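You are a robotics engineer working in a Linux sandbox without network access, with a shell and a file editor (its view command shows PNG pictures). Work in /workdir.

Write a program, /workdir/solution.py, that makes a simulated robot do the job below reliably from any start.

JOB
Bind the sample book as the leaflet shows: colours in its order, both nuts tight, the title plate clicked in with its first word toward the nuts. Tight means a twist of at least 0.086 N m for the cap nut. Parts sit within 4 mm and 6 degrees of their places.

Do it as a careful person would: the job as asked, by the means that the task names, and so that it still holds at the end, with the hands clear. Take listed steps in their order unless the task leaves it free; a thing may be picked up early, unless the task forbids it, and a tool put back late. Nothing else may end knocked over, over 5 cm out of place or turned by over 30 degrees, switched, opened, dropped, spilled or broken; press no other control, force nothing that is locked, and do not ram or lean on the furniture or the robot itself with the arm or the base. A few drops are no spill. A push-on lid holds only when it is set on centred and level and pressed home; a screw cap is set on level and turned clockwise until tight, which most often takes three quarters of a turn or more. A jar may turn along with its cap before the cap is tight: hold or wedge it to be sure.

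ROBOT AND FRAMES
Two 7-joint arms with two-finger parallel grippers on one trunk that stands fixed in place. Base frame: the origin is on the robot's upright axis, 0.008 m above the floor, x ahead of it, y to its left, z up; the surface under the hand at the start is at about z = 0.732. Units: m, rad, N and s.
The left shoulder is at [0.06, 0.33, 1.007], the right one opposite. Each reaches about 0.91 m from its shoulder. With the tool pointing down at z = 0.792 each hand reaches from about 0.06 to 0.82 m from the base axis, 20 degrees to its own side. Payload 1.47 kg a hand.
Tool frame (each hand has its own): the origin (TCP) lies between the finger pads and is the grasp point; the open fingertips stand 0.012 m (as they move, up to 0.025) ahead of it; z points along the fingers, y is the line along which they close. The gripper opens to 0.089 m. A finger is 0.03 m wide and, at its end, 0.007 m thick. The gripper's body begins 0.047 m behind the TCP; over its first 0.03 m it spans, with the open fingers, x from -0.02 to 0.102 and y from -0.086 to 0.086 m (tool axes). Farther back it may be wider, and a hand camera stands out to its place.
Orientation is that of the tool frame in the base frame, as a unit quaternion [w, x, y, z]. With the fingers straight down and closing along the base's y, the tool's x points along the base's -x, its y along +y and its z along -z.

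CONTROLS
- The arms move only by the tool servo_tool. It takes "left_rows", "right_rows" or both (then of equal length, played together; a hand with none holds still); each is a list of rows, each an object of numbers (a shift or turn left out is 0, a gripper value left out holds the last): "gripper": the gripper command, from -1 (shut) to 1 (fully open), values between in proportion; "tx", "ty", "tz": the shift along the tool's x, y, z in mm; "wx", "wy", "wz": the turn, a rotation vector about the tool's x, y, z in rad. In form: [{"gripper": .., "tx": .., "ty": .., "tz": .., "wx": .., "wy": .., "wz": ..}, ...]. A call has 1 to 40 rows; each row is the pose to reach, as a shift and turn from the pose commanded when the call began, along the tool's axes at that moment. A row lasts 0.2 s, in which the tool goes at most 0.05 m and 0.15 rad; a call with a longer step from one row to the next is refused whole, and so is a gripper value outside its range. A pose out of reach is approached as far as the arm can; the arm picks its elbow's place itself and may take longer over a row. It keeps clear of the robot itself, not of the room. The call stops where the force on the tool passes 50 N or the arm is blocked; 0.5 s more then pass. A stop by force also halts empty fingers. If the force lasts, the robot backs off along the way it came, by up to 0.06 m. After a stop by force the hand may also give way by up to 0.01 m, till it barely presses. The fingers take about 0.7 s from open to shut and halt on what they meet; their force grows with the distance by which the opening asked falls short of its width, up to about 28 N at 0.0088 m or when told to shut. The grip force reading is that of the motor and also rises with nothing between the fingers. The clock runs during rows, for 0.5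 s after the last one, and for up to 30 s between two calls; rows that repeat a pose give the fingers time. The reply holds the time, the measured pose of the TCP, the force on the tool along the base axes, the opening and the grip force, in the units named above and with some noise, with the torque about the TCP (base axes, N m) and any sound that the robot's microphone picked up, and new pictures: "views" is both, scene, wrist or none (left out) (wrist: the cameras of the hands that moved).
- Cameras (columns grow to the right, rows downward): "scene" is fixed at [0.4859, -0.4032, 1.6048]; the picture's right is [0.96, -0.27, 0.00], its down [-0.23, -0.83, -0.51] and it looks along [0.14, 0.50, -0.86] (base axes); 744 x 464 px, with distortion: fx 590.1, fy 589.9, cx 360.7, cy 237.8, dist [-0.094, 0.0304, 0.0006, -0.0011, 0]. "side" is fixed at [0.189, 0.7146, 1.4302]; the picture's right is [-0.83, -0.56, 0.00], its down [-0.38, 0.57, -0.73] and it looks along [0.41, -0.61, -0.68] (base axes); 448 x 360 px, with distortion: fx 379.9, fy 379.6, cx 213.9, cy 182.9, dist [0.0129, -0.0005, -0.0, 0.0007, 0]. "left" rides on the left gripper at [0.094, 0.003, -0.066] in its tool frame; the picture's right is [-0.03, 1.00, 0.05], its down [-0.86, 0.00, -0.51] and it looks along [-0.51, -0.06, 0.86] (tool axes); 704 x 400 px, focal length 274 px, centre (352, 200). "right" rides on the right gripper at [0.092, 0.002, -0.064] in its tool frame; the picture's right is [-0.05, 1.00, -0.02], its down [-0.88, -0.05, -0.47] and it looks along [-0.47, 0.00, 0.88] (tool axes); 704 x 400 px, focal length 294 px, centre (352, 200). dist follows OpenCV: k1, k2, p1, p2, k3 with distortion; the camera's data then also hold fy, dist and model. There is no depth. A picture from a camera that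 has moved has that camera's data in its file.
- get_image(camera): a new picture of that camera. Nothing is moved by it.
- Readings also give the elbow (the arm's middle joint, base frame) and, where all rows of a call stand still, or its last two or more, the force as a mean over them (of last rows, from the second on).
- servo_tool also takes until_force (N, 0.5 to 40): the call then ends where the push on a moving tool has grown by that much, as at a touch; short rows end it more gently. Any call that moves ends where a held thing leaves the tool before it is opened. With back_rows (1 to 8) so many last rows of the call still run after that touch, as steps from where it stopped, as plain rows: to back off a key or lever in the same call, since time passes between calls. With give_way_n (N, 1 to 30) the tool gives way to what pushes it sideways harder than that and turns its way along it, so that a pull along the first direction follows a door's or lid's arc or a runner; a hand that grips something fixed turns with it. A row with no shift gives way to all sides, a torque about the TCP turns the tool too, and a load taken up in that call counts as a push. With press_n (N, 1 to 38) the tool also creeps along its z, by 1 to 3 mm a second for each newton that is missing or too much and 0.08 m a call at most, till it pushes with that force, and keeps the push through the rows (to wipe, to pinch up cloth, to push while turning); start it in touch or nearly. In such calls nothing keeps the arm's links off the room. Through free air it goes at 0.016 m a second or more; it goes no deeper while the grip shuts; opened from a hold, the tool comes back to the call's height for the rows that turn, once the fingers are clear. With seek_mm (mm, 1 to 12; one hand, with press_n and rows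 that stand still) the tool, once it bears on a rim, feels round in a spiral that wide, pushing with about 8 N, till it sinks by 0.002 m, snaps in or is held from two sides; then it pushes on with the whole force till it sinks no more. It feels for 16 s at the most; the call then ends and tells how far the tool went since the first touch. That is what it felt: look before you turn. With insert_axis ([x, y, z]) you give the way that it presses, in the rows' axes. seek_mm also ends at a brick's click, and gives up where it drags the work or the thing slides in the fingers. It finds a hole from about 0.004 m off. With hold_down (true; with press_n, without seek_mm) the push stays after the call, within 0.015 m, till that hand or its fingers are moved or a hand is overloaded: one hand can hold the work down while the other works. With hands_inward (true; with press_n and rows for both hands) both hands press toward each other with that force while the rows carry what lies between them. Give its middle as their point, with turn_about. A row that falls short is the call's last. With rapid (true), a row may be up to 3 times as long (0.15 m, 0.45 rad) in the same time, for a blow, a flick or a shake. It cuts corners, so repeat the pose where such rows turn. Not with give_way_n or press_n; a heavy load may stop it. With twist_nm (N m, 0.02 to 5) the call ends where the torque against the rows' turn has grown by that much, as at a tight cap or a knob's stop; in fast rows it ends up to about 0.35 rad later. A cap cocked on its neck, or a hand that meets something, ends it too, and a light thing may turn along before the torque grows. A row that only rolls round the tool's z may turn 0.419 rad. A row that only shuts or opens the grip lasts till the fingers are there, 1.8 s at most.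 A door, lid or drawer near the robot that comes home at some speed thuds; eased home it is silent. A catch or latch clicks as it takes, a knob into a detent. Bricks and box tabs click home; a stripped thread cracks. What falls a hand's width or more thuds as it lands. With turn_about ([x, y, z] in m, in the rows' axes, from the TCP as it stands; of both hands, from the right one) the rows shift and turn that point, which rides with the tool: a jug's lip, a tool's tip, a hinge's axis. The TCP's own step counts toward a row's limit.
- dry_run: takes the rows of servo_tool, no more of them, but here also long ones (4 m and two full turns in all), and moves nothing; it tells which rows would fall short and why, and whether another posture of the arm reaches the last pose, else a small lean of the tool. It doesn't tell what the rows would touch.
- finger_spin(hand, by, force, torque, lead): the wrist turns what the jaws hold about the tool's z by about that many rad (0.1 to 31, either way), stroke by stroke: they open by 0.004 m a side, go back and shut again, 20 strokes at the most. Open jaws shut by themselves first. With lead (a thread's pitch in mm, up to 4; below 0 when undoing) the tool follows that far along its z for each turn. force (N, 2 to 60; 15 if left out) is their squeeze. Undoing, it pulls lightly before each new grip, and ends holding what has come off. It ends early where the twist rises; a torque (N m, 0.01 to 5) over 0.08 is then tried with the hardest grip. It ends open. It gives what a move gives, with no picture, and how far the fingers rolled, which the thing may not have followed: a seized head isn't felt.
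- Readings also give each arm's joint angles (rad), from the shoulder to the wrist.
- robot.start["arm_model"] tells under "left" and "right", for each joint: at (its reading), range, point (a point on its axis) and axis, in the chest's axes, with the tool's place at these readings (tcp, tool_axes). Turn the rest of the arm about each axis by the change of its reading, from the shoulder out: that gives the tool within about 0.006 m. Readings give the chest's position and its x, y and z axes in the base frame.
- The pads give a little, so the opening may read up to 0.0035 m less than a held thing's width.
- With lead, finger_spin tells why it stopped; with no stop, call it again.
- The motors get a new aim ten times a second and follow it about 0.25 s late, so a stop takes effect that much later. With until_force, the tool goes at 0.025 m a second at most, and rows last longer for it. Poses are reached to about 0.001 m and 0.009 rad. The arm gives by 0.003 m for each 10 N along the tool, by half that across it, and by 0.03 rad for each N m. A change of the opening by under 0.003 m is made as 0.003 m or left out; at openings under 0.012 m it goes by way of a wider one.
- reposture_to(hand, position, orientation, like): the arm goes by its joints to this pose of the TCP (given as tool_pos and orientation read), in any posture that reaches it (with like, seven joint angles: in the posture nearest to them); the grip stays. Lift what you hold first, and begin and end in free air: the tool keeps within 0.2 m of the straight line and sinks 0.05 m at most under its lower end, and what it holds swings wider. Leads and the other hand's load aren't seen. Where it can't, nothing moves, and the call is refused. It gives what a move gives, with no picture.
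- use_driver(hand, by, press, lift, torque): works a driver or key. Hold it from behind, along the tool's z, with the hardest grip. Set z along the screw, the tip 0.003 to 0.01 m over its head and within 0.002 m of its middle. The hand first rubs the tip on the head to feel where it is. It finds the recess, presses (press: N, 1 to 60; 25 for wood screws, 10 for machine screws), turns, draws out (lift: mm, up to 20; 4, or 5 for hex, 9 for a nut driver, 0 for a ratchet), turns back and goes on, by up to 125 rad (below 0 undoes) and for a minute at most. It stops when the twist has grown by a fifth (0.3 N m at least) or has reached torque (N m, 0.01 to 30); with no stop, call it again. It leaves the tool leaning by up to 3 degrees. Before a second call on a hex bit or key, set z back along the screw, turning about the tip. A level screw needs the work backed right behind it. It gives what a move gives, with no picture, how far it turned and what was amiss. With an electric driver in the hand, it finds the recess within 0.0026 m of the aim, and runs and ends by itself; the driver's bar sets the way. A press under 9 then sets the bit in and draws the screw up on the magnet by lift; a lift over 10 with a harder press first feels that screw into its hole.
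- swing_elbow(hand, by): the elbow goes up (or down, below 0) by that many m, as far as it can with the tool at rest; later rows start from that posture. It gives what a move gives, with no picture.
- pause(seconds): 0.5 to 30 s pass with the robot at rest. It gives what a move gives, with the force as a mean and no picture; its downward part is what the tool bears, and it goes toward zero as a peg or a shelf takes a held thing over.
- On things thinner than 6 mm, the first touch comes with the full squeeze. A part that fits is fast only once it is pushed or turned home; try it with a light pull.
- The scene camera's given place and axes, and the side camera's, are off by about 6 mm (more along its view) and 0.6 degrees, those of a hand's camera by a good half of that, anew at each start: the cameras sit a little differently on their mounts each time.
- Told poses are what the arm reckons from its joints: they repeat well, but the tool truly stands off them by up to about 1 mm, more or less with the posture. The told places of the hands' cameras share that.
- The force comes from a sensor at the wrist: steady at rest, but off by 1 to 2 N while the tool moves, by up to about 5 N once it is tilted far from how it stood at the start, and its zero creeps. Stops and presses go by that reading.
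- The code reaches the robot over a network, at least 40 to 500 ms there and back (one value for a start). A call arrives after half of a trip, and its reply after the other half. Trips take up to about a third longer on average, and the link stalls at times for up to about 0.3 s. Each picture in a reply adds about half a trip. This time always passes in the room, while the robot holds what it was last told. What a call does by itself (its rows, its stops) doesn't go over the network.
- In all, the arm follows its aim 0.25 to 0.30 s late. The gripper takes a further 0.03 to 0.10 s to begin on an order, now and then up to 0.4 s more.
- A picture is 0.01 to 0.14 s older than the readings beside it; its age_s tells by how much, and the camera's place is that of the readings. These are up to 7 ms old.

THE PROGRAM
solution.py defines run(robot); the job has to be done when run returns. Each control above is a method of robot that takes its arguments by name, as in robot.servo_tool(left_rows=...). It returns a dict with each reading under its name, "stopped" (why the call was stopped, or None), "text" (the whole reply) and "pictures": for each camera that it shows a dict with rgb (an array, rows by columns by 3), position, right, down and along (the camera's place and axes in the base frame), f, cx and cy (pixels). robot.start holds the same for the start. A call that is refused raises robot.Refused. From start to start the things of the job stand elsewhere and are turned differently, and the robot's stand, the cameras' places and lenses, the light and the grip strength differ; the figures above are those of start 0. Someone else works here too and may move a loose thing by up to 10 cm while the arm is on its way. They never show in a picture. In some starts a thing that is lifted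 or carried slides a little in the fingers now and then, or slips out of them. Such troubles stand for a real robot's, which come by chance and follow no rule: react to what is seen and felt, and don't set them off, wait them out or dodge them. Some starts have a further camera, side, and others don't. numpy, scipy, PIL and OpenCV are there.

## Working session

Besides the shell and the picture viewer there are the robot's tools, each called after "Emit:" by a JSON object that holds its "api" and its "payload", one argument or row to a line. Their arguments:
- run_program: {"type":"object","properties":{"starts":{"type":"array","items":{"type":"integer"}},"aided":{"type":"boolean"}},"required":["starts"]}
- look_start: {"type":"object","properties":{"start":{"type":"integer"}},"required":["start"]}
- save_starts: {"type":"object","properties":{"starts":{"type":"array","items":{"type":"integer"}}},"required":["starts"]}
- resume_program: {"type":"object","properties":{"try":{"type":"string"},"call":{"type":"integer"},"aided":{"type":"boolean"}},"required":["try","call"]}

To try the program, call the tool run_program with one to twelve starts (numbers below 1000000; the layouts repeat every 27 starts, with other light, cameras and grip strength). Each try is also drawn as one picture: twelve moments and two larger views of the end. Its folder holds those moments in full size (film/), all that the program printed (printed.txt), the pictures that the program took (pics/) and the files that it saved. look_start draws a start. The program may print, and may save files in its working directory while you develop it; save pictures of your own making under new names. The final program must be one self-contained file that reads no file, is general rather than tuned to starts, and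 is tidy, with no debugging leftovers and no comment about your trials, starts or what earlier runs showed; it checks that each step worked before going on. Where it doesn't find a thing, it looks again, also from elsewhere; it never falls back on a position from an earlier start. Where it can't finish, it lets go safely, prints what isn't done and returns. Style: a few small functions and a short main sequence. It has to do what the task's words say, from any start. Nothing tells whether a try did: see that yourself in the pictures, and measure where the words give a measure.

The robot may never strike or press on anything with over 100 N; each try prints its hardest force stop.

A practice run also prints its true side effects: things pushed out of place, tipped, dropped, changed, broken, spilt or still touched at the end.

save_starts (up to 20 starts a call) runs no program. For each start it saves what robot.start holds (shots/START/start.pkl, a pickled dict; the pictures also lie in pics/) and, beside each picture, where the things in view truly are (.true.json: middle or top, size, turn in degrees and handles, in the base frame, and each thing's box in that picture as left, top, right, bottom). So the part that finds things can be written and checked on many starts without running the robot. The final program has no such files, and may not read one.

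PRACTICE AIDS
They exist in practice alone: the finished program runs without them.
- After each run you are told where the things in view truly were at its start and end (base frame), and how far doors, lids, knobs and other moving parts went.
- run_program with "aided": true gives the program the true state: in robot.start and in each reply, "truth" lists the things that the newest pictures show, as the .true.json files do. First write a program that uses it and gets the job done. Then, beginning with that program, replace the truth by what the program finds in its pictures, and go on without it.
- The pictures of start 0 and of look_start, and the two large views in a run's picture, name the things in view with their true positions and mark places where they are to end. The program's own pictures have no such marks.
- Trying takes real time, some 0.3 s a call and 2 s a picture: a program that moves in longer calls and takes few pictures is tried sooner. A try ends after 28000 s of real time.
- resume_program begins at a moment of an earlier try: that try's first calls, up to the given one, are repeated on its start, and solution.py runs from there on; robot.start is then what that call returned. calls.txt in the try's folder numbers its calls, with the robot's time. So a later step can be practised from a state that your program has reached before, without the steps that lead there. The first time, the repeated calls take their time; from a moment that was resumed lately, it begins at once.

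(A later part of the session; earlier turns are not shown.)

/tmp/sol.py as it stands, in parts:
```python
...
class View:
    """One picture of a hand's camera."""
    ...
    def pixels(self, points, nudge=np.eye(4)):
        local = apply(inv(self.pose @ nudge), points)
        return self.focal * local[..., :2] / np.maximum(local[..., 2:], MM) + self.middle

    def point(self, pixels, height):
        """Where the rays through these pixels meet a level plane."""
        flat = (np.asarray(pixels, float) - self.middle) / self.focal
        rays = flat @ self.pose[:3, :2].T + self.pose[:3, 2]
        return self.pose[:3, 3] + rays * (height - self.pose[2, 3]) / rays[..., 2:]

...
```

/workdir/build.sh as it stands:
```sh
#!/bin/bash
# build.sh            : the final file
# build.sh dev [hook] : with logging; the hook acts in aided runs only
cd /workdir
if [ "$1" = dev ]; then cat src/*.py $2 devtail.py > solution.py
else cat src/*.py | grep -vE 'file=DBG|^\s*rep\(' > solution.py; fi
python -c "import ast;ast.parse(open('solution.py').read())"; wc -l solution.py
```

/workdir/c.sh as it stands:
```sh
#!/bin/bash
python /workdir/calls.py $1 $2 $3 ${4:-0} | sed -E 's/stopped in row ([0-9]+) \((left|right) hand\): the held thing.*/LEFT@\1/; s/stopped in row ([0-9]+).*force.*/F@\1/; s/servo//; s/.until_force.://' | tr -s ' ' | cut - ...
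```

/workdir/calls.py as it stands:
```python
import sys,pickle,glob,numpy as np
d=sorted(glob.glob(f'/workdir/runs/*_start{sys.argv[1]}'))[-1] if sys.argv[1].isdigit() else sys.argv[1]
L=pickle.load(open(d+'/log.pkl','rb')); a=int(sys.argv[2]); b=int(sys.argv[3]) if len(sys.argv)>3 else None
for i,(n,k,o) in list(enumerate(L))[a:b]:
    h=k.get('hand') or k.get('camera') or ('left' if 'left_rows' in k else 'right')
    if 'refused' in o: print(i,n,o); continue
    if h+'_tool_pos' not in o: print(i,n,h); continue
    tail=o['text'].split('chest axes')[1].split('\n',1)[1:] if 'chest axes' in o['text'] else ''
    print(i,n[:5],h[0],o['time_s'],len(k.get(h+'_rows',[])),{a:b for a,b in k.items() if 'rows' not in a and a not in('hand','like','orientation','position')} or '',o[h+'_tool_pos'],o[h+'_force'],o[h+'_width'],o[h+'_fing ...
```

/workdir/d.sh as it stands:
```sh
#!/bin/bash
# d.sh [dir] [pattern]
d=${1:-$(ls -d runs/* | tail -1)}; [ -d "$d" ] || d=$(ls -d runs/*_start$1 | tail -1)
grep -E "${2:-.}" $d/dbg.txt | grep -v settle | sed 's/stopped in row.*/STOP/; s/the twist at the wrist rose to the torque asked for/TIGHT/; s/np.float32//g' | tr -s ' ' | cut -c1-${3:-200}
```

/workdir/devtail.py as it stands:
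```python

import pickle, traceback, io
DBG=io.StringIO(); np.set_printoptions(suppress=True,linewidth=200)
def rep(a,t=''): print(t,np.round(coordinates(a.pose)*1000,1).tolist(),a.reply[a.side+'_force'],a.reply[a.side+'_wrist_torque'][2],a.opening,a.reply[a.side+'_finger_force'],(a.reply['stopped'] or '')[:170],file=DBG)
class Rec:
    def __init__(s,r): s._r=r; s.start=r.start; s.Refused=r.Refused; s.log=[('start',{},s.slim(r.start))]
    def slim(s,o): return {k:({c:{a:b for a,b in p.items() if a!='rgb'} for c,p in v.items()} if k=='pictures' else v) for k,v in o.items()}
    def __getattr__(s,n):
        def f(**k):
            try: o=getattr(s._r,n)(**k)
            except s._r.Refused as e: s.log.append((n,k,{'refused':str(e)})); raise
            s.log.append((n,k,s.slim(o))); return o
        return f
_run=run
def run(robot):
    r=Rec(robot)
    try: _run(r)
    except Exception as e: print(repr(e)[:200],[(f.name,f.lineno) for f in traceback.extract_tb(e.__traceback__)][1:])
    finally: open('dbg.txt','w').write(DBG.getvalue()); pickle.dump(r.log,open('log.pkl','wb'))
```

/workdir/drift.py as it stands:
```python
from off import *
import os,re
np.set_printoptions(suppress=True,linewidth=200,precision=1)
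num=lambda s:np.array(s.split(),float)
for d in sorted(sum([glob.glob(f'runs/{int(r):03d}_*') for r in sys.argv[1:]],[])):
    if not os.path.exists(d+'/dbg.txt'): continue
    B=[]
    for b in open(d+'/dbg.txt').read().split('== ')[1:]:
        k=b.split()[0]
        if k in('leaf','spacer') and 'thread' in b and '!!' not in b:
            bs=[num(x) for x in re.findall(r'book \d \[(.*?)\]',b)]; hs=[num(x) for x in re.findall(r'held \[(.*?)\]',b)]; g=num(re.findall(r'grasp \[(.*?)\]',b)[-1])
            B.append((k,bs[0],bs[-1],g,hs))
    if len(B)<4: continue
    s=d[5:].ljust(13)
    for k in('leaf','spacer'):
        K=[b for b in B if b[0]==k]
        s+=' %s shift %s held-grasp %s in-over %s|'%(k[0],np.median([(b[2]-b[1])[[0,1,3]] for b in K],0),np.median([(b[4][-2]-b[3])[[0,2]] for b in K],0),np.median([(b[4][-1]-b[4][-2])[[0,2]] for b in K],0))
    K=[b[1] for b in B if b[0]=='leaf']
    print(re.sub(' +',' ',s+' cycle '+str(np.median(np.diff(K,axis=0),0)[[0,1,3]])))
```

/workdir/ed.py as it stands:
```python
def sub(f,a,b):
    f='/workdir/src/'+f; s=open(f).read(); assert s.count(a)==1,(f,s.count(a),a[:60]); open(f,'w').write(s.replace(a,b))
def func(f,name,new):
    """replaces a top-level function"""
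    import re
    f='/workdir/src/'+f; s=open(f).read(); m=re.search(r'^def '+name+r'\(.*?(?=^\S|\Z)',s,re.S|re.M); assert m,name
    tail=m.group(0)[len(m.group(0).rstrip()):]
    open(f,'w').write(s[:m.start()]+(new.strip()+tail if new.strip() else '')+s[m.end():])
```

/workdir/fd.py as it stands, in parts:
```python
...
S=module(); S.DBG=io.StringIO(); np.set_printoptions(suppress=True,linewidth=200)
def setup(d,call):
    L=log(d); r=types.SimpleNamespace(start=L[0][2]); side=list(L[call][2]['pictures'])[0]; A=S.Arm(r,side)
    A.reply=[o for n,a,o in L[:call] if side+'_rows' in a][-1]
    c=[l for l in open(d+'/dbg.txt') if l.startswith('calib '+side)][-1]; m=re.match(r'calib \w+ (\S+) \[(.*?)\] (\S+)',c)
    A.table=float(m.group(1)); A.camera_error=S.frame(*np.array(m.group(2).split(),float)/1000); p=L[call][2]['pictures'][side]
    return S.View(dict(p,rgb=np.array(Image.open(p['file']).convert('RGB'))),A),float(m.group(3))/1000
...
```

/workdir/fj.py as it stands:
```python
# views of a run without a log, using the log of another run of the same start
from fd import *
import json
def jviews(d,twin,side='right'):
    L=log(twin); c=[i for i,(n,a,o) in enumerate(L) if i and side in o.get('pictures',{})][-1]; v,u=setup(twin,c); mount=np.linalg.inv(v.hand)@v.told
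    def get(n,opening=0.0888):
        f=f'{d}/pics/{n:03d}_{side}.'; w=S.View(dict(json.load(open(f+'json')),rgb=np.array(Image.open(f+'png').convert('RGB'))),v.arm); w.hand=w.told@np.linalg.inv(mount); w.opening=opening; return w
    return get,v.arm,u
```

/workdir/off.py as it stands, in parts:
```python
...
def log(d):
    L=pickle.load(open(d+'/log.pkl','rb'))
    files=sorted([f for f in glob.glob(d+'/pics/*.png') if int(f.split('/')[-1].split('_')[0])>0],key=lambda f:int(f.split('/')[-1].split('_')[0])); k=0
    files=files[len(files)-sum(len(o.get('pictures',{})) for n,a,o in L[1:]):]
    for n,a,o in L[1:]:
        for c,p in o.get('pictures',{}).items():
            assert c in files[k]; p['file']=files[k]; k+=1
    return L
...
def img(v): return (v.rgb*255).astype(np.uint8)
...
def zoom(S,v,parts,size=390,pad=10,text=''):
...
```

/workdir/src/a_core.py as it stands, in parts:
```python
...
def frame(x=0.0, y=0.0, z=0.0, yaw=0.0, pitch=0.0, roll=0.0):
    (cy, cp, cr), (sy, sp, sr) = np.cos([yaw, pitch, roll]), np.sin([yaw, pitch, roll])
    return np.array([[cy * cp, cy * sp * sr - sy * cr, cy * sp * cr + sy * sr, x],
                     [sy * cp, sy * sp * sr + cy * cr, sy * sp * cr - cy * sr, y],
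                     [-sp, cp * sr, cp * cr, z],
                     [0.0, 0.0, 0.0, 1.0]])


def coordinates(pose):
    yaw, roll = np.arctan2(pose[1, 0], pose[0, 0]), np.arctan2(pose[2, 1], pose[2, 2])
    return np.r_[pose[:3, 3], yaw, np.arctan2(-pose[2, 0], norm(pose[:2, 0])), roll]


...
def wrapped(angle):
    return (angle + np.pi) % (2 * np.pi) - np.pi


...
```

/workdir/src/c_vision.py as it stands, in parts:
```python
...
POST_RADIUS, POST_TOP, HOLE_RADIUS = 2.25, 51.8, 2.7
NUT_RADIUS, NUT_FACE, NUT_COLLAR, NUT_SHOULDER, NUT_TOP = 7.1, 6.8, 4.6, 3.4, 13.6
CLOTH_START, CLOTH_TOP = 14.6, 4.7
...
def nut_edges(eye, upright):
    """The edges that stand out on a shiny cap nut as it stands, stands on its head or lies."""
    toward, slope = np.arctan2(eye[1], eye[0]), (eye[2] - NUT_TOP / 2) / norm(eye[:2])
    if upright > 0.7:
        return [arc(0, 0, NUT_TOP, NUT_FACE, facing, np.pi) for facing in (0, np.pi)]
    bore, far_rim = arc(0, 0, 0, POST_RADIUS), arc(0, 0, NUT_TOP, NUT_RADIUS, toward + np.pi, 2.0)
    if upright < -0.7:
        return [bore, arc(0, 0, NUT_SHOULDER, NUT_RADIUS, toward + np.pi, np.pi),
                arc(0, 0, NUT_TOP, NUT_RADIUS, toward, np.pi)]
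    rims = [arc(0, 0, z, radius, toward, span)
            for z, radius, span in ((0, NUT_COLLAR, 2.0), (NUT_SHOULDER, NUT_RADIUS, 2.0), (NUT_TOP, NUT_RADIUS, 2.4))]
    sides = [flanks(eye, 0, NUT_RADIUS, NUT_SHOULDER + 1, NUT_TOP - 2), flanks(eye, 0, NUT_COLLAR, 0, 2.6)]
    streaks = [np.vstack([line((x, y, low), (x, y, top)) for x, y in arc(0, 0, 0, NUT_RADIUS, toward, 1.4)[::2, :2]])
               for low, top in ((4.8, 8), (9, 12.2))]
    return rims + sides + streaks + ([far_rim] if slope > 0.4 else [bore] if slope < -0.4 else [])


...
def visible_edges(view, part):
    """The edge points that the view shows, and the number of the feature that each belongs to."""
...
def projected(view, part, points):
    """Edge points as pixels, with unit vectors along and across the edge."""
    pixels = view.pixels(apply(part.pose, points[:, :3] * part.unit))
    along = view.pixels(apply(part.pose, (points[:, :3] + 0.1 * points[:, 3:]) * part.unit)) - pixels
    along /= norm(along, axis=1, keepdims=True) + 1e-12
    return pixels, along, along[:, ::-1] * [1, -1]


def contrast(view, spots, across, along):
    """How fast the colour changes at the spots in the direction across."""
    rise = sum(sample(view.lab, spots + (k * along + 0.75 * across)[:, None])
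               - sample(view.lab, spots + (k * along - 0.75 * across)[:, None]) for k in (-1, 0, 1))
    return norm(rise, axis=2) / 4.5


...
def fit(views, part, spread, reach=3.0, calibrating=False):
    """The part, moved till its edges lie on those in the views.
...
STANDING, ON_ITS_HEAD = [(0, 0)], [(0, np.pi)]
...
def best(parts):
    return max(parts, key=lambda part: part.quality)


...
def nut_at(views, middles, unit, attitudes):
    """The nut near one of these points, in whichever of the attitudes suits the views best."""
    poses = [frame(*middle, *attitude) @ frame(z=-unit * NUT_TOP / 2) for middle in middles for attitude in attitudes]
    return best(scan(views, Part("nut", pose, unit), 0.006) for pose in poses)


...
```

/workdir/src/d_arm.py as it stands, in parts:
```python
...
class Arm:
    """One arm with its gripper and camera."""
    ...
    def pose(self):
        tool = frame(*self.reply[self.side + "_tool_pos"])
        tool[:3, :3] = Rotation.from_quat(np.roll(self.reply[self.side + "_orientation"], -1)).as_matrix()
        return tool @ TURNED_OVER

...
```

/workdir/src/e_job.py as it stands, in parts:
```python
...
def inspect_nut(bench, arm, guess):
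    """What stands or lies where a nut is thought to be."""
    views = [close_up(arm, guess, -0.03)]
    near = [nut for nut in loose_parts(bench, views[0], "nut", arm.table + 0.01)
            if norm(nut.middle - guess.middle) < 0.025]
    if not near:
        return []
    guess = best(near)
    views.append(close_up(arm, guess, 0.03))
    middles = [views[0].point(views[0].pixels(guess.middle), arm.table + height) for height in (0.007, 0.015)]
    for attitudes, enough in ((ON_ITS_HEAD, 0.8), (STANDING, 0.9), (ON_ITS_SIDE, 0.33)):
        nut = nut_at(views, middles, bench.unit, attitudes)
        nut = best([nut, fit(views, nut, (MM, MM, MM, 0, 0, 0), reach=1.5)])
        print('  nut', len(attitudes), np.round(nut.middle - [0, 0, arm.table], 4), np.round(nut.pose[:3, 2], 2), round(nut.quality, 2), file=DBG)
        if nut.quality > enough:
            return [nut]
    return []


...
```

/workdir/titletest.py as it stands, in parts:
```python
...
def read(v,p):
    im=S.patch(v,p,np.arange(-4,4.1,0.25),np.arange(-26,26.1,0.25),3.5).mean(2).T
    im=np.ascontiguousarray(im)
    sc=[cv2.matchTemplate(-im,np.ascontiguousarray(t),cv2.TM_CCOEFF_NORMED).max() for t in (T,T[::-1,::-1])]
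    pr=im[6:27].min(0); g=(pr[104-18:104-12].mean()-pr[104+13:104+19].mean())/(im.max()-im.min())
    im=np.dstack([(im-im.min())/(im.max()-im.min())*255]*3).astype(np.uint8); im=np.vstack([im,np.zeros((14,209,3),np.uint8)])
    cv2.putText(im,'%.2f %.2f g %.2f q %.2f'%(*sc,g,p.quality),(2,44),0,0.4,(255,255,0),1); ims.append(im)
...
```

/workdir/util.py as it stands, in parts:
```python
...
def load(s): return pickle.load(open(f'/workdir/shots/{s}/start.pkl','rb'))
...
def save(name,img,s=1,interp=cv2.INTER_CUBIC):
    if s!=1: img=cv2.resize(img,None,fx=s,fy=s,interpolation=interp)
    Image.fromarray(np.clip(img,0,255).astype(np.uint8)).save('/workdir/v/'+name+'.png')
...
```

```bash
cd /workdir; ./d.sh runs/057_start253 'nut|grips|spin|survey r|elbow|straddle|!!' 150 | head -50; echo; ./d.sh runs/057_start239 'nut|grips|grasp|spin|elbow|straddle|!!' 170 | sed -n '/first nut/,$p' | head -24
```

```text
survey right [('br', (0.96)), ('sp', (0.97)), ('sp', (0.96)), ('sp', (0.96)), ('sp', (0.95)), ('sp', (0.94)), ('sp', (0.94)), ('sp', (0.94))]
 elbow [0.817, 0.159, -0.785, 2.037, 0.127, 0.993, -1.6] [0.1441, -0.295, 1.29]
 elbow [0.033, 0.119, 0.03, 2.037, -0.007, 0.986, -1.501] [0.1473, -0.3261, 1.292]
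== first nut 871.8 461
survey right [('nu', (0.98)), ('nu', (0.92))]
 nut 1 [ 0.5477 -0.2168 0.007 ] [ 0. 0. -1.] 0.33
 nut 1 [ 0.5447 -0.2146 0.0143] [0. 0. 1.] 0.98
found nut None [ 0.5447 -0.2146 0.7609] 0.0 0.98
 grips [array([ 83., -37., -2.])] [(-150, np.float64(1.42)), (-90, np.float64(1.46)), (-120, np.float64(1.47)), (180, np.float64(1.48)), (-60, np.floa
spin 9.39 [0.634, 0.194, 0.091, 2.262, -0.035, 0.679, 1.742] [407.1, -23.6, 822.4, 2149.9, 4.2, -9.1] [0.1, 0.1, 0.1] -0.03 0.0248 0.1 
spin 9.39 [0.599, 0.199, 0.126, 2.258, -0.03, 0.681, 1.728] [406.7, -23.0, 821.8, 2156.2, -7.3, -5.2] [0.0, 0.2, 0.1] -0.03 0.0248 0.2 
spin 9.39 [0.588, 0.204, 0.136, 2.251, -0.045, 0.688, 1.738] [407.3, -23.7, 821.1, 2158.9, 1.8, -0.9] [0.0, 0.2, 0.1] -0.03 0.0248 0.0 
spin 3.159 [0.513, 0.206, 0.213, 2.253, -0.073, 0.688, 1.049] [407.2, -23.5, 821.0, 2870.8, 4.2, 1.4] [-0.1, 0.4, 0.2] -0.02 0.0248 0.0 TIGHT
== second nut 1102.3 515
 nut 1 [ 0.5429 -0.1148 0.007 ] [ 0. 0. -1.] 0.54
 nut 1 [ 0.5429 -0.1148 0.007 ] [0. 0. 1.] 0.7
 nut 72 [ 0.5419 -0.1138 0.007 ] [-0.29 0.79 0.54] 0.26
survey right [('nu', (0.94))]
 nut 1 [ 0.5428 -0.1146 0.0069] [ 0. 0. -1.] 0.56
 nut 1 [ 0.5427 -0.1147 0.007 ] [0. 0. 1.] 0.72
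 nut 72 [ 0.5404 -0.1131 0.015 ] [-0.42 0.73 0.54] 0.26
survey right [('nu', (0.91)), ('nu', (0.56)), ('nu', (0.51)), ('nu', (0.5))]
 nut 1 [ 0.543 -0.1153 0.0063] [ 0. 0. -1.] 0.59
 nut 1 [ 0.5438 -0.1153 0.007 ] [0. 0. 1.] 0.7
 nut 72 [ 0.5408 -0.1133 0.007 ] [-0.84 0. 0.54] 0.25
survey right [('nu', (0.94)), ('nu', (0.68)), ('nu', (0.56)), ('nu', (0.55)), ('nu', (0.53))]
 nut 1 [ 0.5422 -0.1157 0.007 ] [ 0. 0. -1.] 0.52
 nut 1 [ 0.5432 -0.1147 0.007 ] [0. 0. 1.] 0.76
 nut 72 [ 0.5422 -0.1167 0.007 ] [-0.29 -0.79 0.54] 0.26
!! second nut: no nut is to be seen 573
== second nut 1201.6 574
survey right [('nu', (0.93)), ('nu', (0.5))]
 nut 1 [ 0.5439 -0.1157 0.0072] [ 0. 0. -1.] 0.52
 nut 1 [ 0.5431 -0.1146 0.007 ] [0. 0. 1.] 0.77
 nut 72 [ 0.5411 -0.1166 0.007 ] [-0.73 -0.42 0.54] 0.28
survey right [('nu', (0.93)), ('nu', (0.56)), ('nu', (0.53)), ('nu', (0.52))]
 nut 1 [ 0.5423 -0.1157 0.0073] [ 0. 0. -1.] 0.55
 nut 1 [ 0.5441 -0.1152 0.0066] [0. 0. 1.] 0.66
 nut 72 [ 0.5455 -0.1155 0.007 ] [ 0.79 -0.29 0.54] 0.27
survey right [('nu', (0.95)), ('nu', (0.73)), ('nu', (0.67)), ('nu', (0.54)), ('nu', (0.52)), ('nu', (0.5))]
 nut 1 [ 0.5426 -0.1148 0.007 ] [ 0. 0. -1.] 0.55
 nut 1 [ 0.5424 -0.1144 0.0064] [0. 0. 1.] 0.66
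 nut 72 [ 0.5406 -0.1158 0.007 ] [-0.64 -0.54 0.54] 0.27
!! second nut: no nut is to be seen 630
== second nut 1293.5 631
survey right [('nu', (0.94)), ('nu', (0.52)), ('nu', (0.51))]
 nut 1 [ 0.543 -0.1144 0.007 ] [ 0. 0. -1.] 0.51
 nut 1 [ 0.543 -0.1154 0.007 ] [0. 0. 1.] 0.67
 nut 72 [ 0.54 -0.1154 0.007 ] [-0.73 -0.42 0.54] 0.26
survey right [('nu', (0.93)), ('nu', (0.56))]

== first nut 791.7 457
 nut 1 [ 0.5458 -0.1318 0.015 ] [ 0. 0. -1.] 0.36
 nut 1 [ 0.5486 -0.1287 0.0142] [0. 0. 1.] 0.98
found nut None [ 0.5486 -0.1287 0.7555] 0.0 0.98
 grips [array([ 83., -10., 1.]), array([ 85., -10., 4.])] [(-90, np.float64(1.45)), (-60, np.float64(1.55)), (-30, np.float64(1.66)), (180, np.float64(1.76)), (-150, np.f
 grasp [ 0.5 -0.3 -27.8 1563.7 1.4 -4.2] -0.01 0.0 [0.2, 0.3, 0.4]
!! first nut: the fingers did not close on the nut 482
== first nut 828.1 483
 nut 1 [ 0.4703 -0.2612 0.007 ] [ 0. 0. -1.] 0.29
 nut 1 [ 0.4729 -0.2585 0.0065] [0. 0. 1.] 0.98
found nut None [ 0.4729 -0.2585 0.7478] 0.0 0.98
 grips [array([-49., 63., -11.])] [(-100, np.float64(1.42)), (-140, np.float64(1.42)), (-70, np.float64(1.42)), (-170, np.float64(1.47)), (160, np.float64(1.57))]
 grasp [ -0. -1.4 -27.3 1739.3 -0.2 2.8] 0.0 20.2 [0.1, 0.1, 0.5]
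spin 9.39 [1.267, 0.26, -0.541, 2.244, 0.194, 0.688, 1.571] [406.9, -21.5, 814.0, 2160.6, 10.8, 3.3] [0.3, 0.2, 0.6] 0.02 0.0228 0.0 
spin 9.39 [1.251, 0.257, -0.531, 2.248, 0.208, 0.688, 1.564] [406.7, -22.1, 814.0, 2151.7, -2.6, 3.7] [0.1, 0.4, 0.6] 0.0 0.0228 0.0 
spin 9.39 [1.241, 0.264, -0.52, 2.239, 0.206, 0.691, 1.557] [407.8, -21.8, 812.8, 2158.9, 0.2, 8.9] [0.3, 0.2, 0.5] 0.01 0.0228 0.0 
spin 4.782 [1.18, 0.25, -0.456, 2.255, 0.168, 0.665, 0.372] [408.2, -22.4, 811.8, -2907.0, 7.7, 2.9] [0.4, 0.1, 0.5] 0.01 0.0228 0.0 TIGHT
== second nut 1042.8 529
 nut 1 [ 0.5843 -0.0837 0.015 ] [ 0. 0. -1.] 0.3
 nut 1 [ 0.5862 -0.0798 0.0145] [0. 0. 1.] 0.98
found nut None [ 0.5862 -0.0798 0.7559] 0.0 0.98
 grips [] [(0, np.float64(1.7)), (-30, np.float64(2.15)), (-140, np.float64(2.2)), (-60, np.float64(2.31)), (70, np.float64(2.77))]
 grasp [ 0.2 0.7 -27. 4. -4. -0. ] 0.0 25.2 [0.3, -0.4, 0.7]
spin 9.39 [1.381, 0.185, -0.604, 2.349, 0.171, 0.644, 1.58] [374.1, -23.2, 813.3, 2209.8, 2.7, -3.6] [0.1, 0.1, 0.4] 0.0 0.024 0.0 
```

```bash
cd /workdir && cat fd.py off.py fj.py ln.py | head -90; ./c.sh runs/057_start253 515 530
```

```text
from off import *
import io,re
S=module(); S.DBG=io.StringIO(); np.set_printoptions(suppress=True,linewidth=200)
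def setup(d,call):
    L=log(d); r=types.SimpleNamespace(start=L[0][2]); side=list(L[call][2]['pictures'])[0]; A=S.Arm(r,side)
    A.reply=[o for n,a,o in L[:call] if side+'_rows' in a][-1]
    c=[l for l in open(d+'/dbg.txt') if l.startswith('calib '+side)][-1]; m=re.match(r'calib \w+ (\S+) \[(.*?)\] (\S+)',c)
    A.table=float(m.group(1)); A.camera_error=S.frame(*np.array(m.group(2).split(),float)/1000); p=L[call][2]['pictures'][side]
    return S.View(dict(p,rgb=np.array(Image.open(p['file']).convert('RGB'))),A),float(m.group(3))/1000
if __name__=='__main__':
  ims=[]
  for s,call,b in ((2,99,(.3901,-.0196,1.5664)),(3,109,(.3909,-.0202,1.5725)),(8,109,(.3904,-.0208,1.5758))):
    v,u=setup(f'runs/047_start{s}',call); book=S.frame(b[0],b[1],v.arm.table,b[2])
    for plane in (S.raised(book,3.3*u),book@S.frame(z=51.8*u,pitch=np.arcsin(48.5/114.5))):
        w=v.within(plane); P=S.flat_parts(w,[S.Part(n,np.eye(4),u) for n in('leaf','front cover')],0.3); P=[p for p in P if abs(p.middle[1])<0.1 and p.middle[0]<.12]
        print(s,[(p.kind,np.round(S.coordinates(p.pose)*1000).tolist(),round(float(p.quality),2),np.round(p.colour,2).tolist()) for p in P])
        ims.append(zoom(S,w,P))
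  save('a',tile(ims,3))
# offline helpers
import glob, pickle, types, numpy as np, cv2, sys, time
from PIL import Image
import util
from util import save, grid as tile, truth
def module(*extra):
    src=''.join(open(f).read() for f in sorted(glob.glob('/workdir/src/*.py'))+list(extra))
    open('/tmp/sol.py','w').write(src); sys.path.insert(0,'/tmp'); import sol; return sol
def folder(run,start): return glob.glob(f'/workdir/runs/{run:03d}_start{start}')[0] if run is not None else sorted(glob.glob(f'/workdir/runs/*_start{start}'))[-1]
def log(d):
    L=pickle.load(open(d+'/log.pkl','rb'))
    files=sorted([f for f in glob.glob(d+'/pics/*.png') if int(f.split('/')[-1].split('_')[0])>0],key=lambda f:int(f.split('/')[-1].split('_')[0])); k=0
    files=files[len(files)-sum(len(o.get('pictures',{})) for n,a,o in L[1:]):]
    for n,a,o in L[1:]:
        for c,p in o.get('pictures',{}).items():
            assert c in files[k]; p['file']=files[k]; k+=1
    return L
def views(S,d,which=None):
    L=log(d); r=types.SimpleNamespace(start=L[0][2]); arms={s:S.Arm(r,s) for s in ('left','right')}; out=[]
    for n,a,o in L[1:]:
        if 'left_tool_pos' in o:
            for A in arms.values(): A.reply=o
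        for c,p in o.get('pictures',{}).items():
            out.append(S.View(dict(p,rgb=np.array(Image.open(p['file']).convert('RGB'))),arms[c]) if which is None or len(out) in which else None)
    return out
def img(v): return (v.rgb*255).astype(np.uint8)
SURV=[(8,0),(8,1)]+[(9,s) for s in (2,8,10,12,14,17,24,25)]
def facts(s):
    b=[t for t in truth(s%27) if t['name']=='back cover'][0]; return b['foot_top_z'][0],b['size'][0]/0.127
def over(S,v,parts,k=1.0,im=None,text=True):
    im=cv2.resize(img(v),None,fx=k,fy=k,interpolation=cv2.INTER_CUBIC) if im is None else im
    for p in parts:
        P=S.visible_edges(v,p)[0]
        if not len(P): continue
        u=(S.projected(v,p,P)[0]+0.5)*k-0.5
        for q in np.round(u).astype(int): cv2.circle(im,tuple(q.tolist()),1 if k>1.5 else 0,(0,255,255) if p.quality>0.5 else (255,0,255),-1)
        if text: cv2.putText(im,'%s %.2f'%(p.kind[:2],p.quality),tuple((u.mean(0)-[25,0]).astype(int).tolist()),0,0.45,(255,0,0),1)
    return im
def zoom(S,v,parts,size=390,pad=10,text=''):
    U=[S.projected(v,p,P)[0] for p in parts for P in [S.visible_edges(v,p)[0]] if len(P)]
    if not U: return np.zeros((size,size,3),np.uint8)
    u=np.vstack(U); lo=u.min(0)-pad; hi=u.max(0)+pad; s=size/(hi-lo).max(); lo=(lo+hi)/2-size/s/2
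    im=cv2.warpAffine(img(v),np.array([[s,0,-lo[0]*s],[0,s,-lo[1]*s]]),(size,size),flags=cv2.INTER_CUBIC)
    for k,u in enumerate(U):
        for q in np.round((u-lo)*s).astype(int): cv2.circle(im,tuple(q.tolist()),1,[(0,255,255),(255,0,255)][k%2],-1)
    cv2.putText(im,text+' '+' '.join('%.2f'%p.quality for p in parts),(3,14),0,0.5,(255,0,0),1)
    return im
class End(BaseException): pass
def replay(d,src=None,hook=None):
    """runs the run's own program (or src) on its log; returns module, list of (caller, call no, views, guess, result)"""
    import importlib.util, io
    L=log(d); spec=importlib.util.spec_from_file_location('rp',src or d+'/solution.py'); S=importlib.util.module_from_spec(spec); sys.modules['rp']=S; spec.loader.exec_module(S)
    class R:
        start=L[0][2]; i=0; log=property(lambda s:[0]*(s.i+1))
        class Refused(Exception): pass
        def __getattr__(s,n):
            def f(**k):
                s.i+=1
                if s.i>=len(L) or L[s.i][0]!=n: print('replay ends at',s.i,'of',len(L)); raise End
                o=L[s.i][2]
                if 'refused' in o: raise s.Refused(o['refused'])
                return dict(o,pictures={c:dict(p,rgb=np.array(Image.open(p['file']).convert('RGB'))) for c,p in o.get('pictures',{}).items()})
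            return f
    r=R(); F=[]; fit=S.fit; look=S.Arm.look; S.V={}
    def fit2(views,part,*a,**k):
        o=fit(views,part,*a,**k); f=sys._getframe(1); names=[]
        while f and len(names)<5: names.append(f.f_code.co_name); f=f.f_back
        F.append((' '.join(names),r.i,views,S.replace(part),S.replace(o))); return o
    def look2(a): v=look(a); S.V[r.i]=v; return v
    S.fit=fit2; S.Arm.look=look2; S.DBG=io.StringIO()
    if hook: hook(S)
    try: getattr(S,'_run',S.run)(r)
515 r 1110.3 10 [0.4597, -0.0638, 0.8616] [0.0, 0.0, 0.2] 0.0248 0.0 
516 get_image right
517 r 1112.7 6 [0.345, -0.0624, 0.8618] [0.2, 0.4, 0.1] 0.0248 0.1 
518 get_image right
519 r 1116.3 10 [0.5148, -0.1751, 0.8311] [-0.1, 0.2, 0.1] 0.0887 0.0 
520 get_image right
521 r 1118.7 6 [0.5711, -0.1741, 0.8313] [0.0, 0.2, 0.3] 0.0887 0.0 
522 get_image right
523 r 1122.6 6 [0.6, -0.2699, 0.9195] [0.0, 0.3, 0.1] 0.0887 0.1 
524 get_image right
525 r 1125.0 6 [0.6001, -0.1798, 0.9197] [0.0, 0.4, -0.1] 0.0887 0.1 
526 get_image right
527 r 1127.5 6 [0.6, -0.0902, 0.9195] [0.0, 0.1, 0.3] 0.0887 0.1 
528 get_image right
529 r 1129.9 6 [0.6, -0.0001, 0.9195] [0.0, 0.3, 0.2] 0.0887 0.0 
```

```bash
cd /workdir && cat > hn.py <<'E'
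from fd import *
d='runs/057_start253'; V=[setup(d,c)[0] for c in (520,522)]; u=setup(d,520)[1]; t=V[0].arm.table
m=np.array([0.5429,-0.1148,t+0.007]); p=S.nut_at(V,[m],u,S.ON_ITS_HEAD); ims=[]
def feats(v,p):
    P,N=S.visible_edges(v,p); px,al,ac=S.projected(v,p,P); g,b=S.contrast(v,px[:,None],ac,al)**2,S.contrast(v,px[:,None],al,ac)**2; a=(g-b)/(g+b+1)
    return [round(float(a[N==n].mean()),2) for n in set(N)]
def raw(v,m):
    c=v.pixels(m).astype(int); return cv2.resize(img(v)[c[1]-26:c[1]+26,c[0]-26:c[0]+26],(260,260),interpolation=cv2.INTER_CUBIC)
for v in V: print(feats(v,p)); ims+=[raw(v,m),zoom(S,v,[p],260)]
D=pickle.load(open('/tmp/lying.pkl','rb'))
for i in (16,21):
    n,W,g,uu=D[i]; q=S.nut_at(W,[W[0].point(W[0].pixels(g.middle),W[0].arm.table+0.007)],uu,S.ON_ITS_HEAD)
    for v in W: print(n,q.quality,feats(v,q)); ims+=[raw(v,q.middle),zoom(S,v,[q],260)]
save('a',tile(ims,4))
E
python hn.py
```

```text
[0.31, 0.94, 0.65]
[0.23, 0.73, 0.62]
040_start118 475 0.6283424 [0.57, 0.68, 0.77]
040_start118 475 0.6283424 [0.55, 0.47, 0.87]
049_start6 682 0.7172385 [0.84, 0.96, 0.62]
049_start6 682 0.7172385 [0.41, 0.86, 0.77]
```

View /workdir/v/a.png

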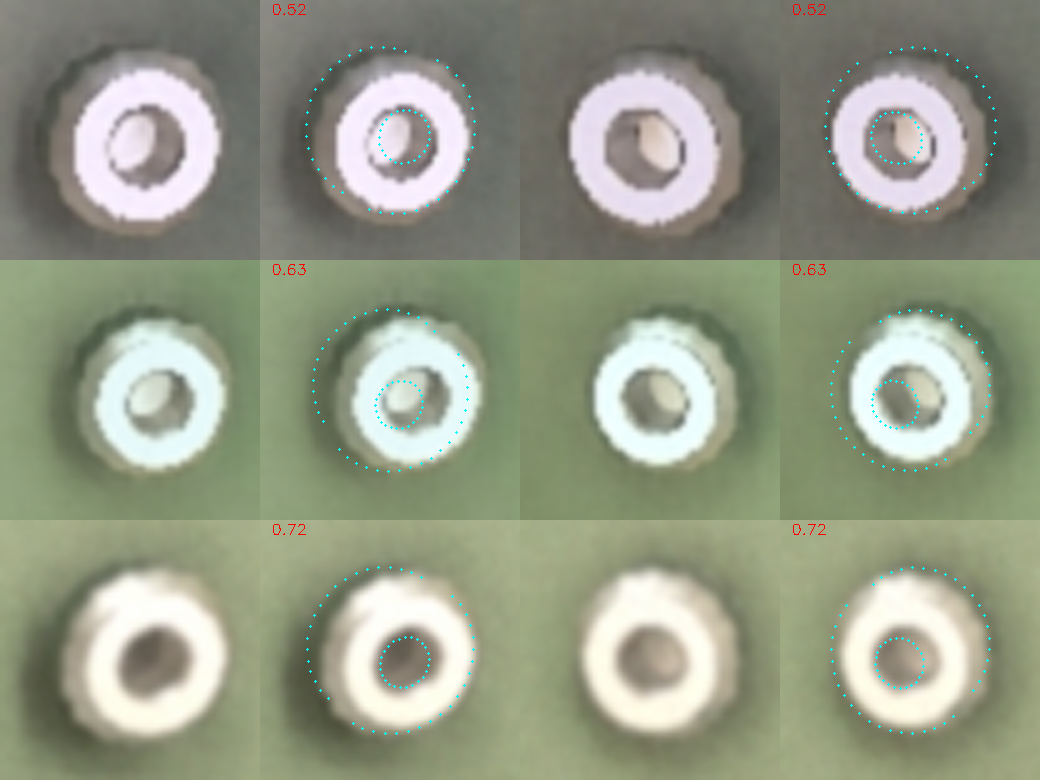

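```bash
cd /workdir && cat > hn2.py <<'E'
from fd import *
import os
# all pairs of close-ups
D=[]
for d in sorted(glob.glob('runs/0[4-5]*')):
    if not os.path.exists(d+'/dbg.txt'): continue
    t=open(d+'/dbg.txt').read()
    if 'calib right' not in t or '  nut ' not in t: continue
    try: L=log(d)
    except Exception: continue
    m=re.findall(r'calib right (\S+) \[(.*?)\] (\S+)',t)[-1]; u=float(m[2])/1000
    for i in range(400,len(L)-2):
        if L[i][0]==L[i+2][0]=='get_image' and 'right_rows' in L[i-1][1] and 'right_rows' in L[i+1][1]:
            A=S.Arm(types.SimpleNamespace(start=L[i-1][2]),'right'); A.table=float(m[0]); A.camera_error=S.frame(*np.array(m[1].split(),float)/1000); a=A.pose; A.reply=L[i+1][2]; b=A.pose
            if abs(S.coordinates(a)[4]-.15)<.03 and abs(S.coordinates(b)[4]-.15)<.03 and 0.035<b[0,3]-a[0,3]<0.085:
                V=[]
                for j in (i,i+2):
                    A.reply=L[j-1][2]; p=L[j][2]['pictures']['right']; V.append(S.View(dict(p,rgb=np.array(Image.open(p['file']).convert('RGB'))),A))
                g=(b@S.inv(S.frame(0.06,0.03,pitch=0.15)))[:3,3]; g[2]=A.table+0.012
                if sum(n.split()[0]==d[5:] and np.linalg.norm(g-h)<0.004 for n,_,h,_ in D)<2: D.append((f'{d[5:]} {i}',V,g,u))
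arc=S.arc; R,SH,T=S.NUT_RADIUS,S.NUT_SHOULDER,S.NUT_TOP; old=S.nut_edges
def make(b,r,outer):
    def f(eye,up):
        if up>-0.7: return old(eye,up)
        t=np.arctan2(eye[1],eye[0])
        return [arc(0,0,z,q,t+k,np.pi) for z,q in((0,b),(SH,r)) for k in(0,np.pi)]+[arc(0,0,T,R,t,np.pi)]*outer
    return f
def q(V,g,u,att):
    M=[V[0].point(V[0].pixels(g),V[0].arm.table+h) for h in (0.007,0.015)]; p=S.nut_at(V,M,u,att); return S.best([p,S.fit(V,p,(.001,.001,.001,0,0,0),reach=1.5)]).quality
st=np.array([q(V,g,u,S.STANDING) for n,V,g,u in D]); print(len(D))
for b,r,o in ((3.2,6.2,0),(3.0,6.2,0),(3.4,6.2,0),(3.2,6.6,0),(3.2,5.8,0),(3.2,6.6,1)):
    S.nut_edges=make(b,r,o); Q=np.array([q(V,g,u,S.ON_ITS_HEAD) for n,V,g,u in D])
    if (b,r,o)==(3.2,6.2,0):
        I=np.argsort(-Q)[:16]; print([D[i][0] for i in I]); print('standing',(st[I]*100).astype(int))
        def raw(v,m):
            c=v.pixels(m).astype(int); return cv2.resize(img(v)[c[1]-32:c[1]+32,c[0]-32:c[0]+32],(110,110),interpolation=cv2.INTER_CUBIC)
        save('a',tile([raw(D[i][1][0],D[i][2]) for i in I],8))
    print(b,r,o,(Q[I]*100).astype(int),'rest',np.delete(Q,I).max().round(2),flush=True)
print('standing all',np.sort((st*100).astype(int)))
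E
time python hn2.py
```

```text
68
['057_start253 520', '057_start253 532', '040_start118 475', '049_start6 682', '051_start213 509', '056_start240 524', '049_start6 644', '049_start6 700', '049_start6 664', '040_start115 484', '040_start133 495', '051_start202 485', '051_start203 585', '040_start116 516', '051_start213 526', '055_start230 493']
standing [70 69 88 86 62 65 62 58 63 98 57 97 98 97 98 98]
3.2 6.2 0 [88 88 87 86 50 45 41 37 35 31 31 29 29 28 28 28] rest 0.28
3.0 6.2 0 [86 87 82 86 48 46 39 32 36 27 28 29 27 27 27 27] rest 0.32
3.4 6.2 0 [90 91 86 86 49 46 36 39 34 32 34 30 30 28 29 29] rest 0.31
3.2 6.6 0 [83 84 89 92 50 50 40 36 37 31 33 31 30 29 27 29] rest 0.31
3.2 5.8 0 [87 88 83 82 47 48 37 40 45 30 32 30 27 26 30 27] rest 0.29
3.2 6.6 1 [74 77 84 86 48 49 39 38 39 33 37 34 31 32 33 31] rest 0.33
standing all [ 0  0  0  0  9 35 54 57 58 62 62 63 65 69 70 86 88 96 96 97 97 97 97 97 97 97 97 97 97 97 97 97 97 97 97 97 98 98 98 98 98 98 98 98 98 98 98 98 98 98 98 98 98 98 98 98 98 98 98 98 98 98 98 98 98 98
 98 99]
real	0m14.342s
user	0m13.727s
sys	0m0.815s
```

View /workdir/v/a.png

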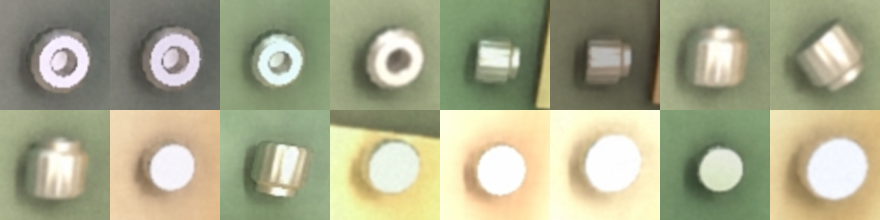

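```bash
cd /workdir && python - <<'E'
from ed import *
sub('c_vision.py','''    bore, far_rim = arc(0, 0, 0, POST_RADIUS), arc(0, 0, NUT_TOP, NUT_RADIUS, toward + np.pi, 2.0)
    if upright < -0.7:
        return [bore, arc(0, 0, NUT_SHOULDER, NUT_RADIUS, toward + np.pi, np.pi),
                arc(0, 0, NUT_TOP, NUT_RADIUS, toward, np.pi)]
''','''    if upright < -0.7:
        return [arc(0, 0, z, radius, toward + facing, np.pi)
                for z, radius in ((0, NUT_BORE), (NUT_SHOULDER, NUT_FACE - 0.5)) for facing in (0, np.pi)]
    bore, far_rim = arc(0, 0, 0, NUT_BORE), arc(0, 0, NUT_TOP, NUT_RADIUS, toward + np.pi, 2.0)
''')
sub('c_vision.py','NUT_RADIUS, NUT_FACE, NUT_COLLAR, NUT_SHOULDER, NUT_TOP = 7.1, 6.8, 4.6, 3.4, 13.6','NUT_RADIUS, NUT_FACE, NUT_COLLAR, NUT_BORE, NUT_SHOULDER, NUT_TOP = 7.1, 6.8, 4.6, 3.3, 3.4, 13.6')
sub('e_job.py','(ON_ITS_HEAD, 0.8)','(ON_ITS_HEAD, 0.66)')
E
cat > ln4.py <<'E'
from fd import *
D=pickle.load(open('/tmp/lying.pkl','rb'))
TR=[None,None,180,180,None,180,None,-63,-63,-40,-40,-35,-35,-45,-45,-50,'h',135,85,-90,-90,'h',135,180,195,180]
out=[]
for (n,V,g,u),tr in zip(D,TR):
    A=V[0].arm; M=[V[0].point(V[0].pixels(g.middle),A.table+h) for h in (0.007,0.015)]; r=[]
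    for att in (S.ON_ITS_HEAD,S.STANDING,S.ON_ITS_SIDE):
        p=S.nut_at(V,M,u,att); p=S.best([p,S.fit(V,p,(.001,.001,.001,0,0,0),reach=1.5)]); r.append(int(p.quality*100))
    out.append((tr if tr in(None,'h') else int(np.degrees(S.wrapped(np.arctan2(p.pose[1,2],p.pose[0,2])-np.radians(tr)))),*r))
print(out)
E
python ln4.py; ./d.sh runs/057_start219 'elbow|straddle|!!|fallen|survey l' 150; ./d.sh runs/057_start239 'elbow|straddle' 150; python drift.py 57
```

```text
[(None, 19, 46, 29), (None, 14, 20, 20), (0, 43, 65, 56), (0, 43, 67, 57), (None, 13, 33, 18), (0, 45, 69, 56), (None, 18, 33, 19), (3, 42, 63, 57), (3, 42, 62, 61), (0, 45, 61, 52), (0, 49, 63, 56), (4, 54, 67, 59), (-5, 53, 64, 51), (4, 46, 66, 53), (-4, 50, 67, 42), (0, 35, 60, 53), ('h', 88, 84, 32), (-4, 27, 58, 54), (-4, 34, 57, 60), (0, 38, 59, 42), (-9, 37, 63, 41), ('h', 87, 88, 29), (-4, 37, 60, 50), (0, 50, 61, 54), (-4, 42, 39, 37), (0, 50, 62, 49)]
survey left [('le', (0.98)), ('le', (0.98)), ('le', (0.98)), ('le', (0.98)), ('le', (0.98)), ('le', (0.98)), ('le', (0.95)), ('fr', (0.94))]
!! leaf 5: the left arm fell short (STOP
 fallen [('leaf', [0.0, -0.0, -4.0, 8.0, -0.0, 0.0], (0.84))]
survey left [('le', (0.98)), ('le', (0.97)), ('le', (0.97)), ('fr', (0.94))]
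 elbow [0.871, 0.175, -0.848, 2.037, 0.157, 0.995, -1.625] [0.1448, 0.2899, 1.2891]
 elbow [0.019, 0.12, 0.044, 2.033, -0.009, 0.991, -1.497] [0.1468, 0.3259, 1.2919]
 elbow [0.939, 0.201, -0.923, 2.026, 0.19, 1.004, -1.651] [0.147, -0.2821, 1.288]
 elbow [0.021, 0.115, 0.044, 2.042, -0.01, 0.983, -1.499] [0.1458, -0.326, 1.292]
057_start219 l shift [-0.1 0.1 3. ] held-grasp [-0.2 0.9] in-over [-0.1 -0.1]| s shift [-0.1 0.1 4.4] held-grasp [0.5 0.2] in-over [ 0.5 -0.1]| cycle [-0.2 0.4 0.4]
057_start239 l shift [ 0.1 -0.2 0.7] held-grasp [0. 0.5] in-over [-0.1 -0.3]| s shift [ 0.3 -0.2 0.2] held-grasp [ 0.6 -0.1] in-over [ 0.2 -0.1]| cycle [ 0.1 -0.2 2.9]
057_start253 l shift [ 0.3 -0.5 0.5] held-grasp [-0.5 0.6] in-over [-0.1 0. ]| s shift [0.1 0.1 1.8] held-grasp [ 0.9 -0.1] in-over [ 0.3 -0.2]| cycle [-0. -0.3 1.9]
```

```bash
cd /workdir && ./build.sh && awk 'length>120' solution.py; grep -nE 'DBG|rep\(' solution.py; python - <<'E'
import ast,re
s=open('/workdir/solution.py').read(); t=ast.parse(s)
names=[n.name for n in ast.walk(t) if isinstance(n,(ast.FunctionDef,ast.ClassDef))]+[x.id for n in t.body if isinstance(n,ast.Assign) for g in n.targets for x in ast.walk(g) if isinstance(x,ast.Name)]
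print('unused',[n for n in names if len(re.findall(r'\b'+n+r'\b',s))<2])
import builtins,symtable
G=set(names)|set(dir(builtins))|{a.asname or a.name for n in t.body if isinstance(n,(ast.Import,ast.ImportFrom)) for a in n.names}
def w(tb):
    for y in tb.get_symbols():
        if y.is_global() and y.is_referenced() and y.get_name() not in G: print('undefined',tb.get_name(),y.get_name())
    for c in tb.get_children(): w(c)
w(symtable.symtable(s,'s','exec'))
E
cp solution.py bak/final_058.py
```

```text
1436 solution.py
unused ['run']
undefined top x
undefined top y
undefined top yaw
undefined top pitch
undefined top self
```

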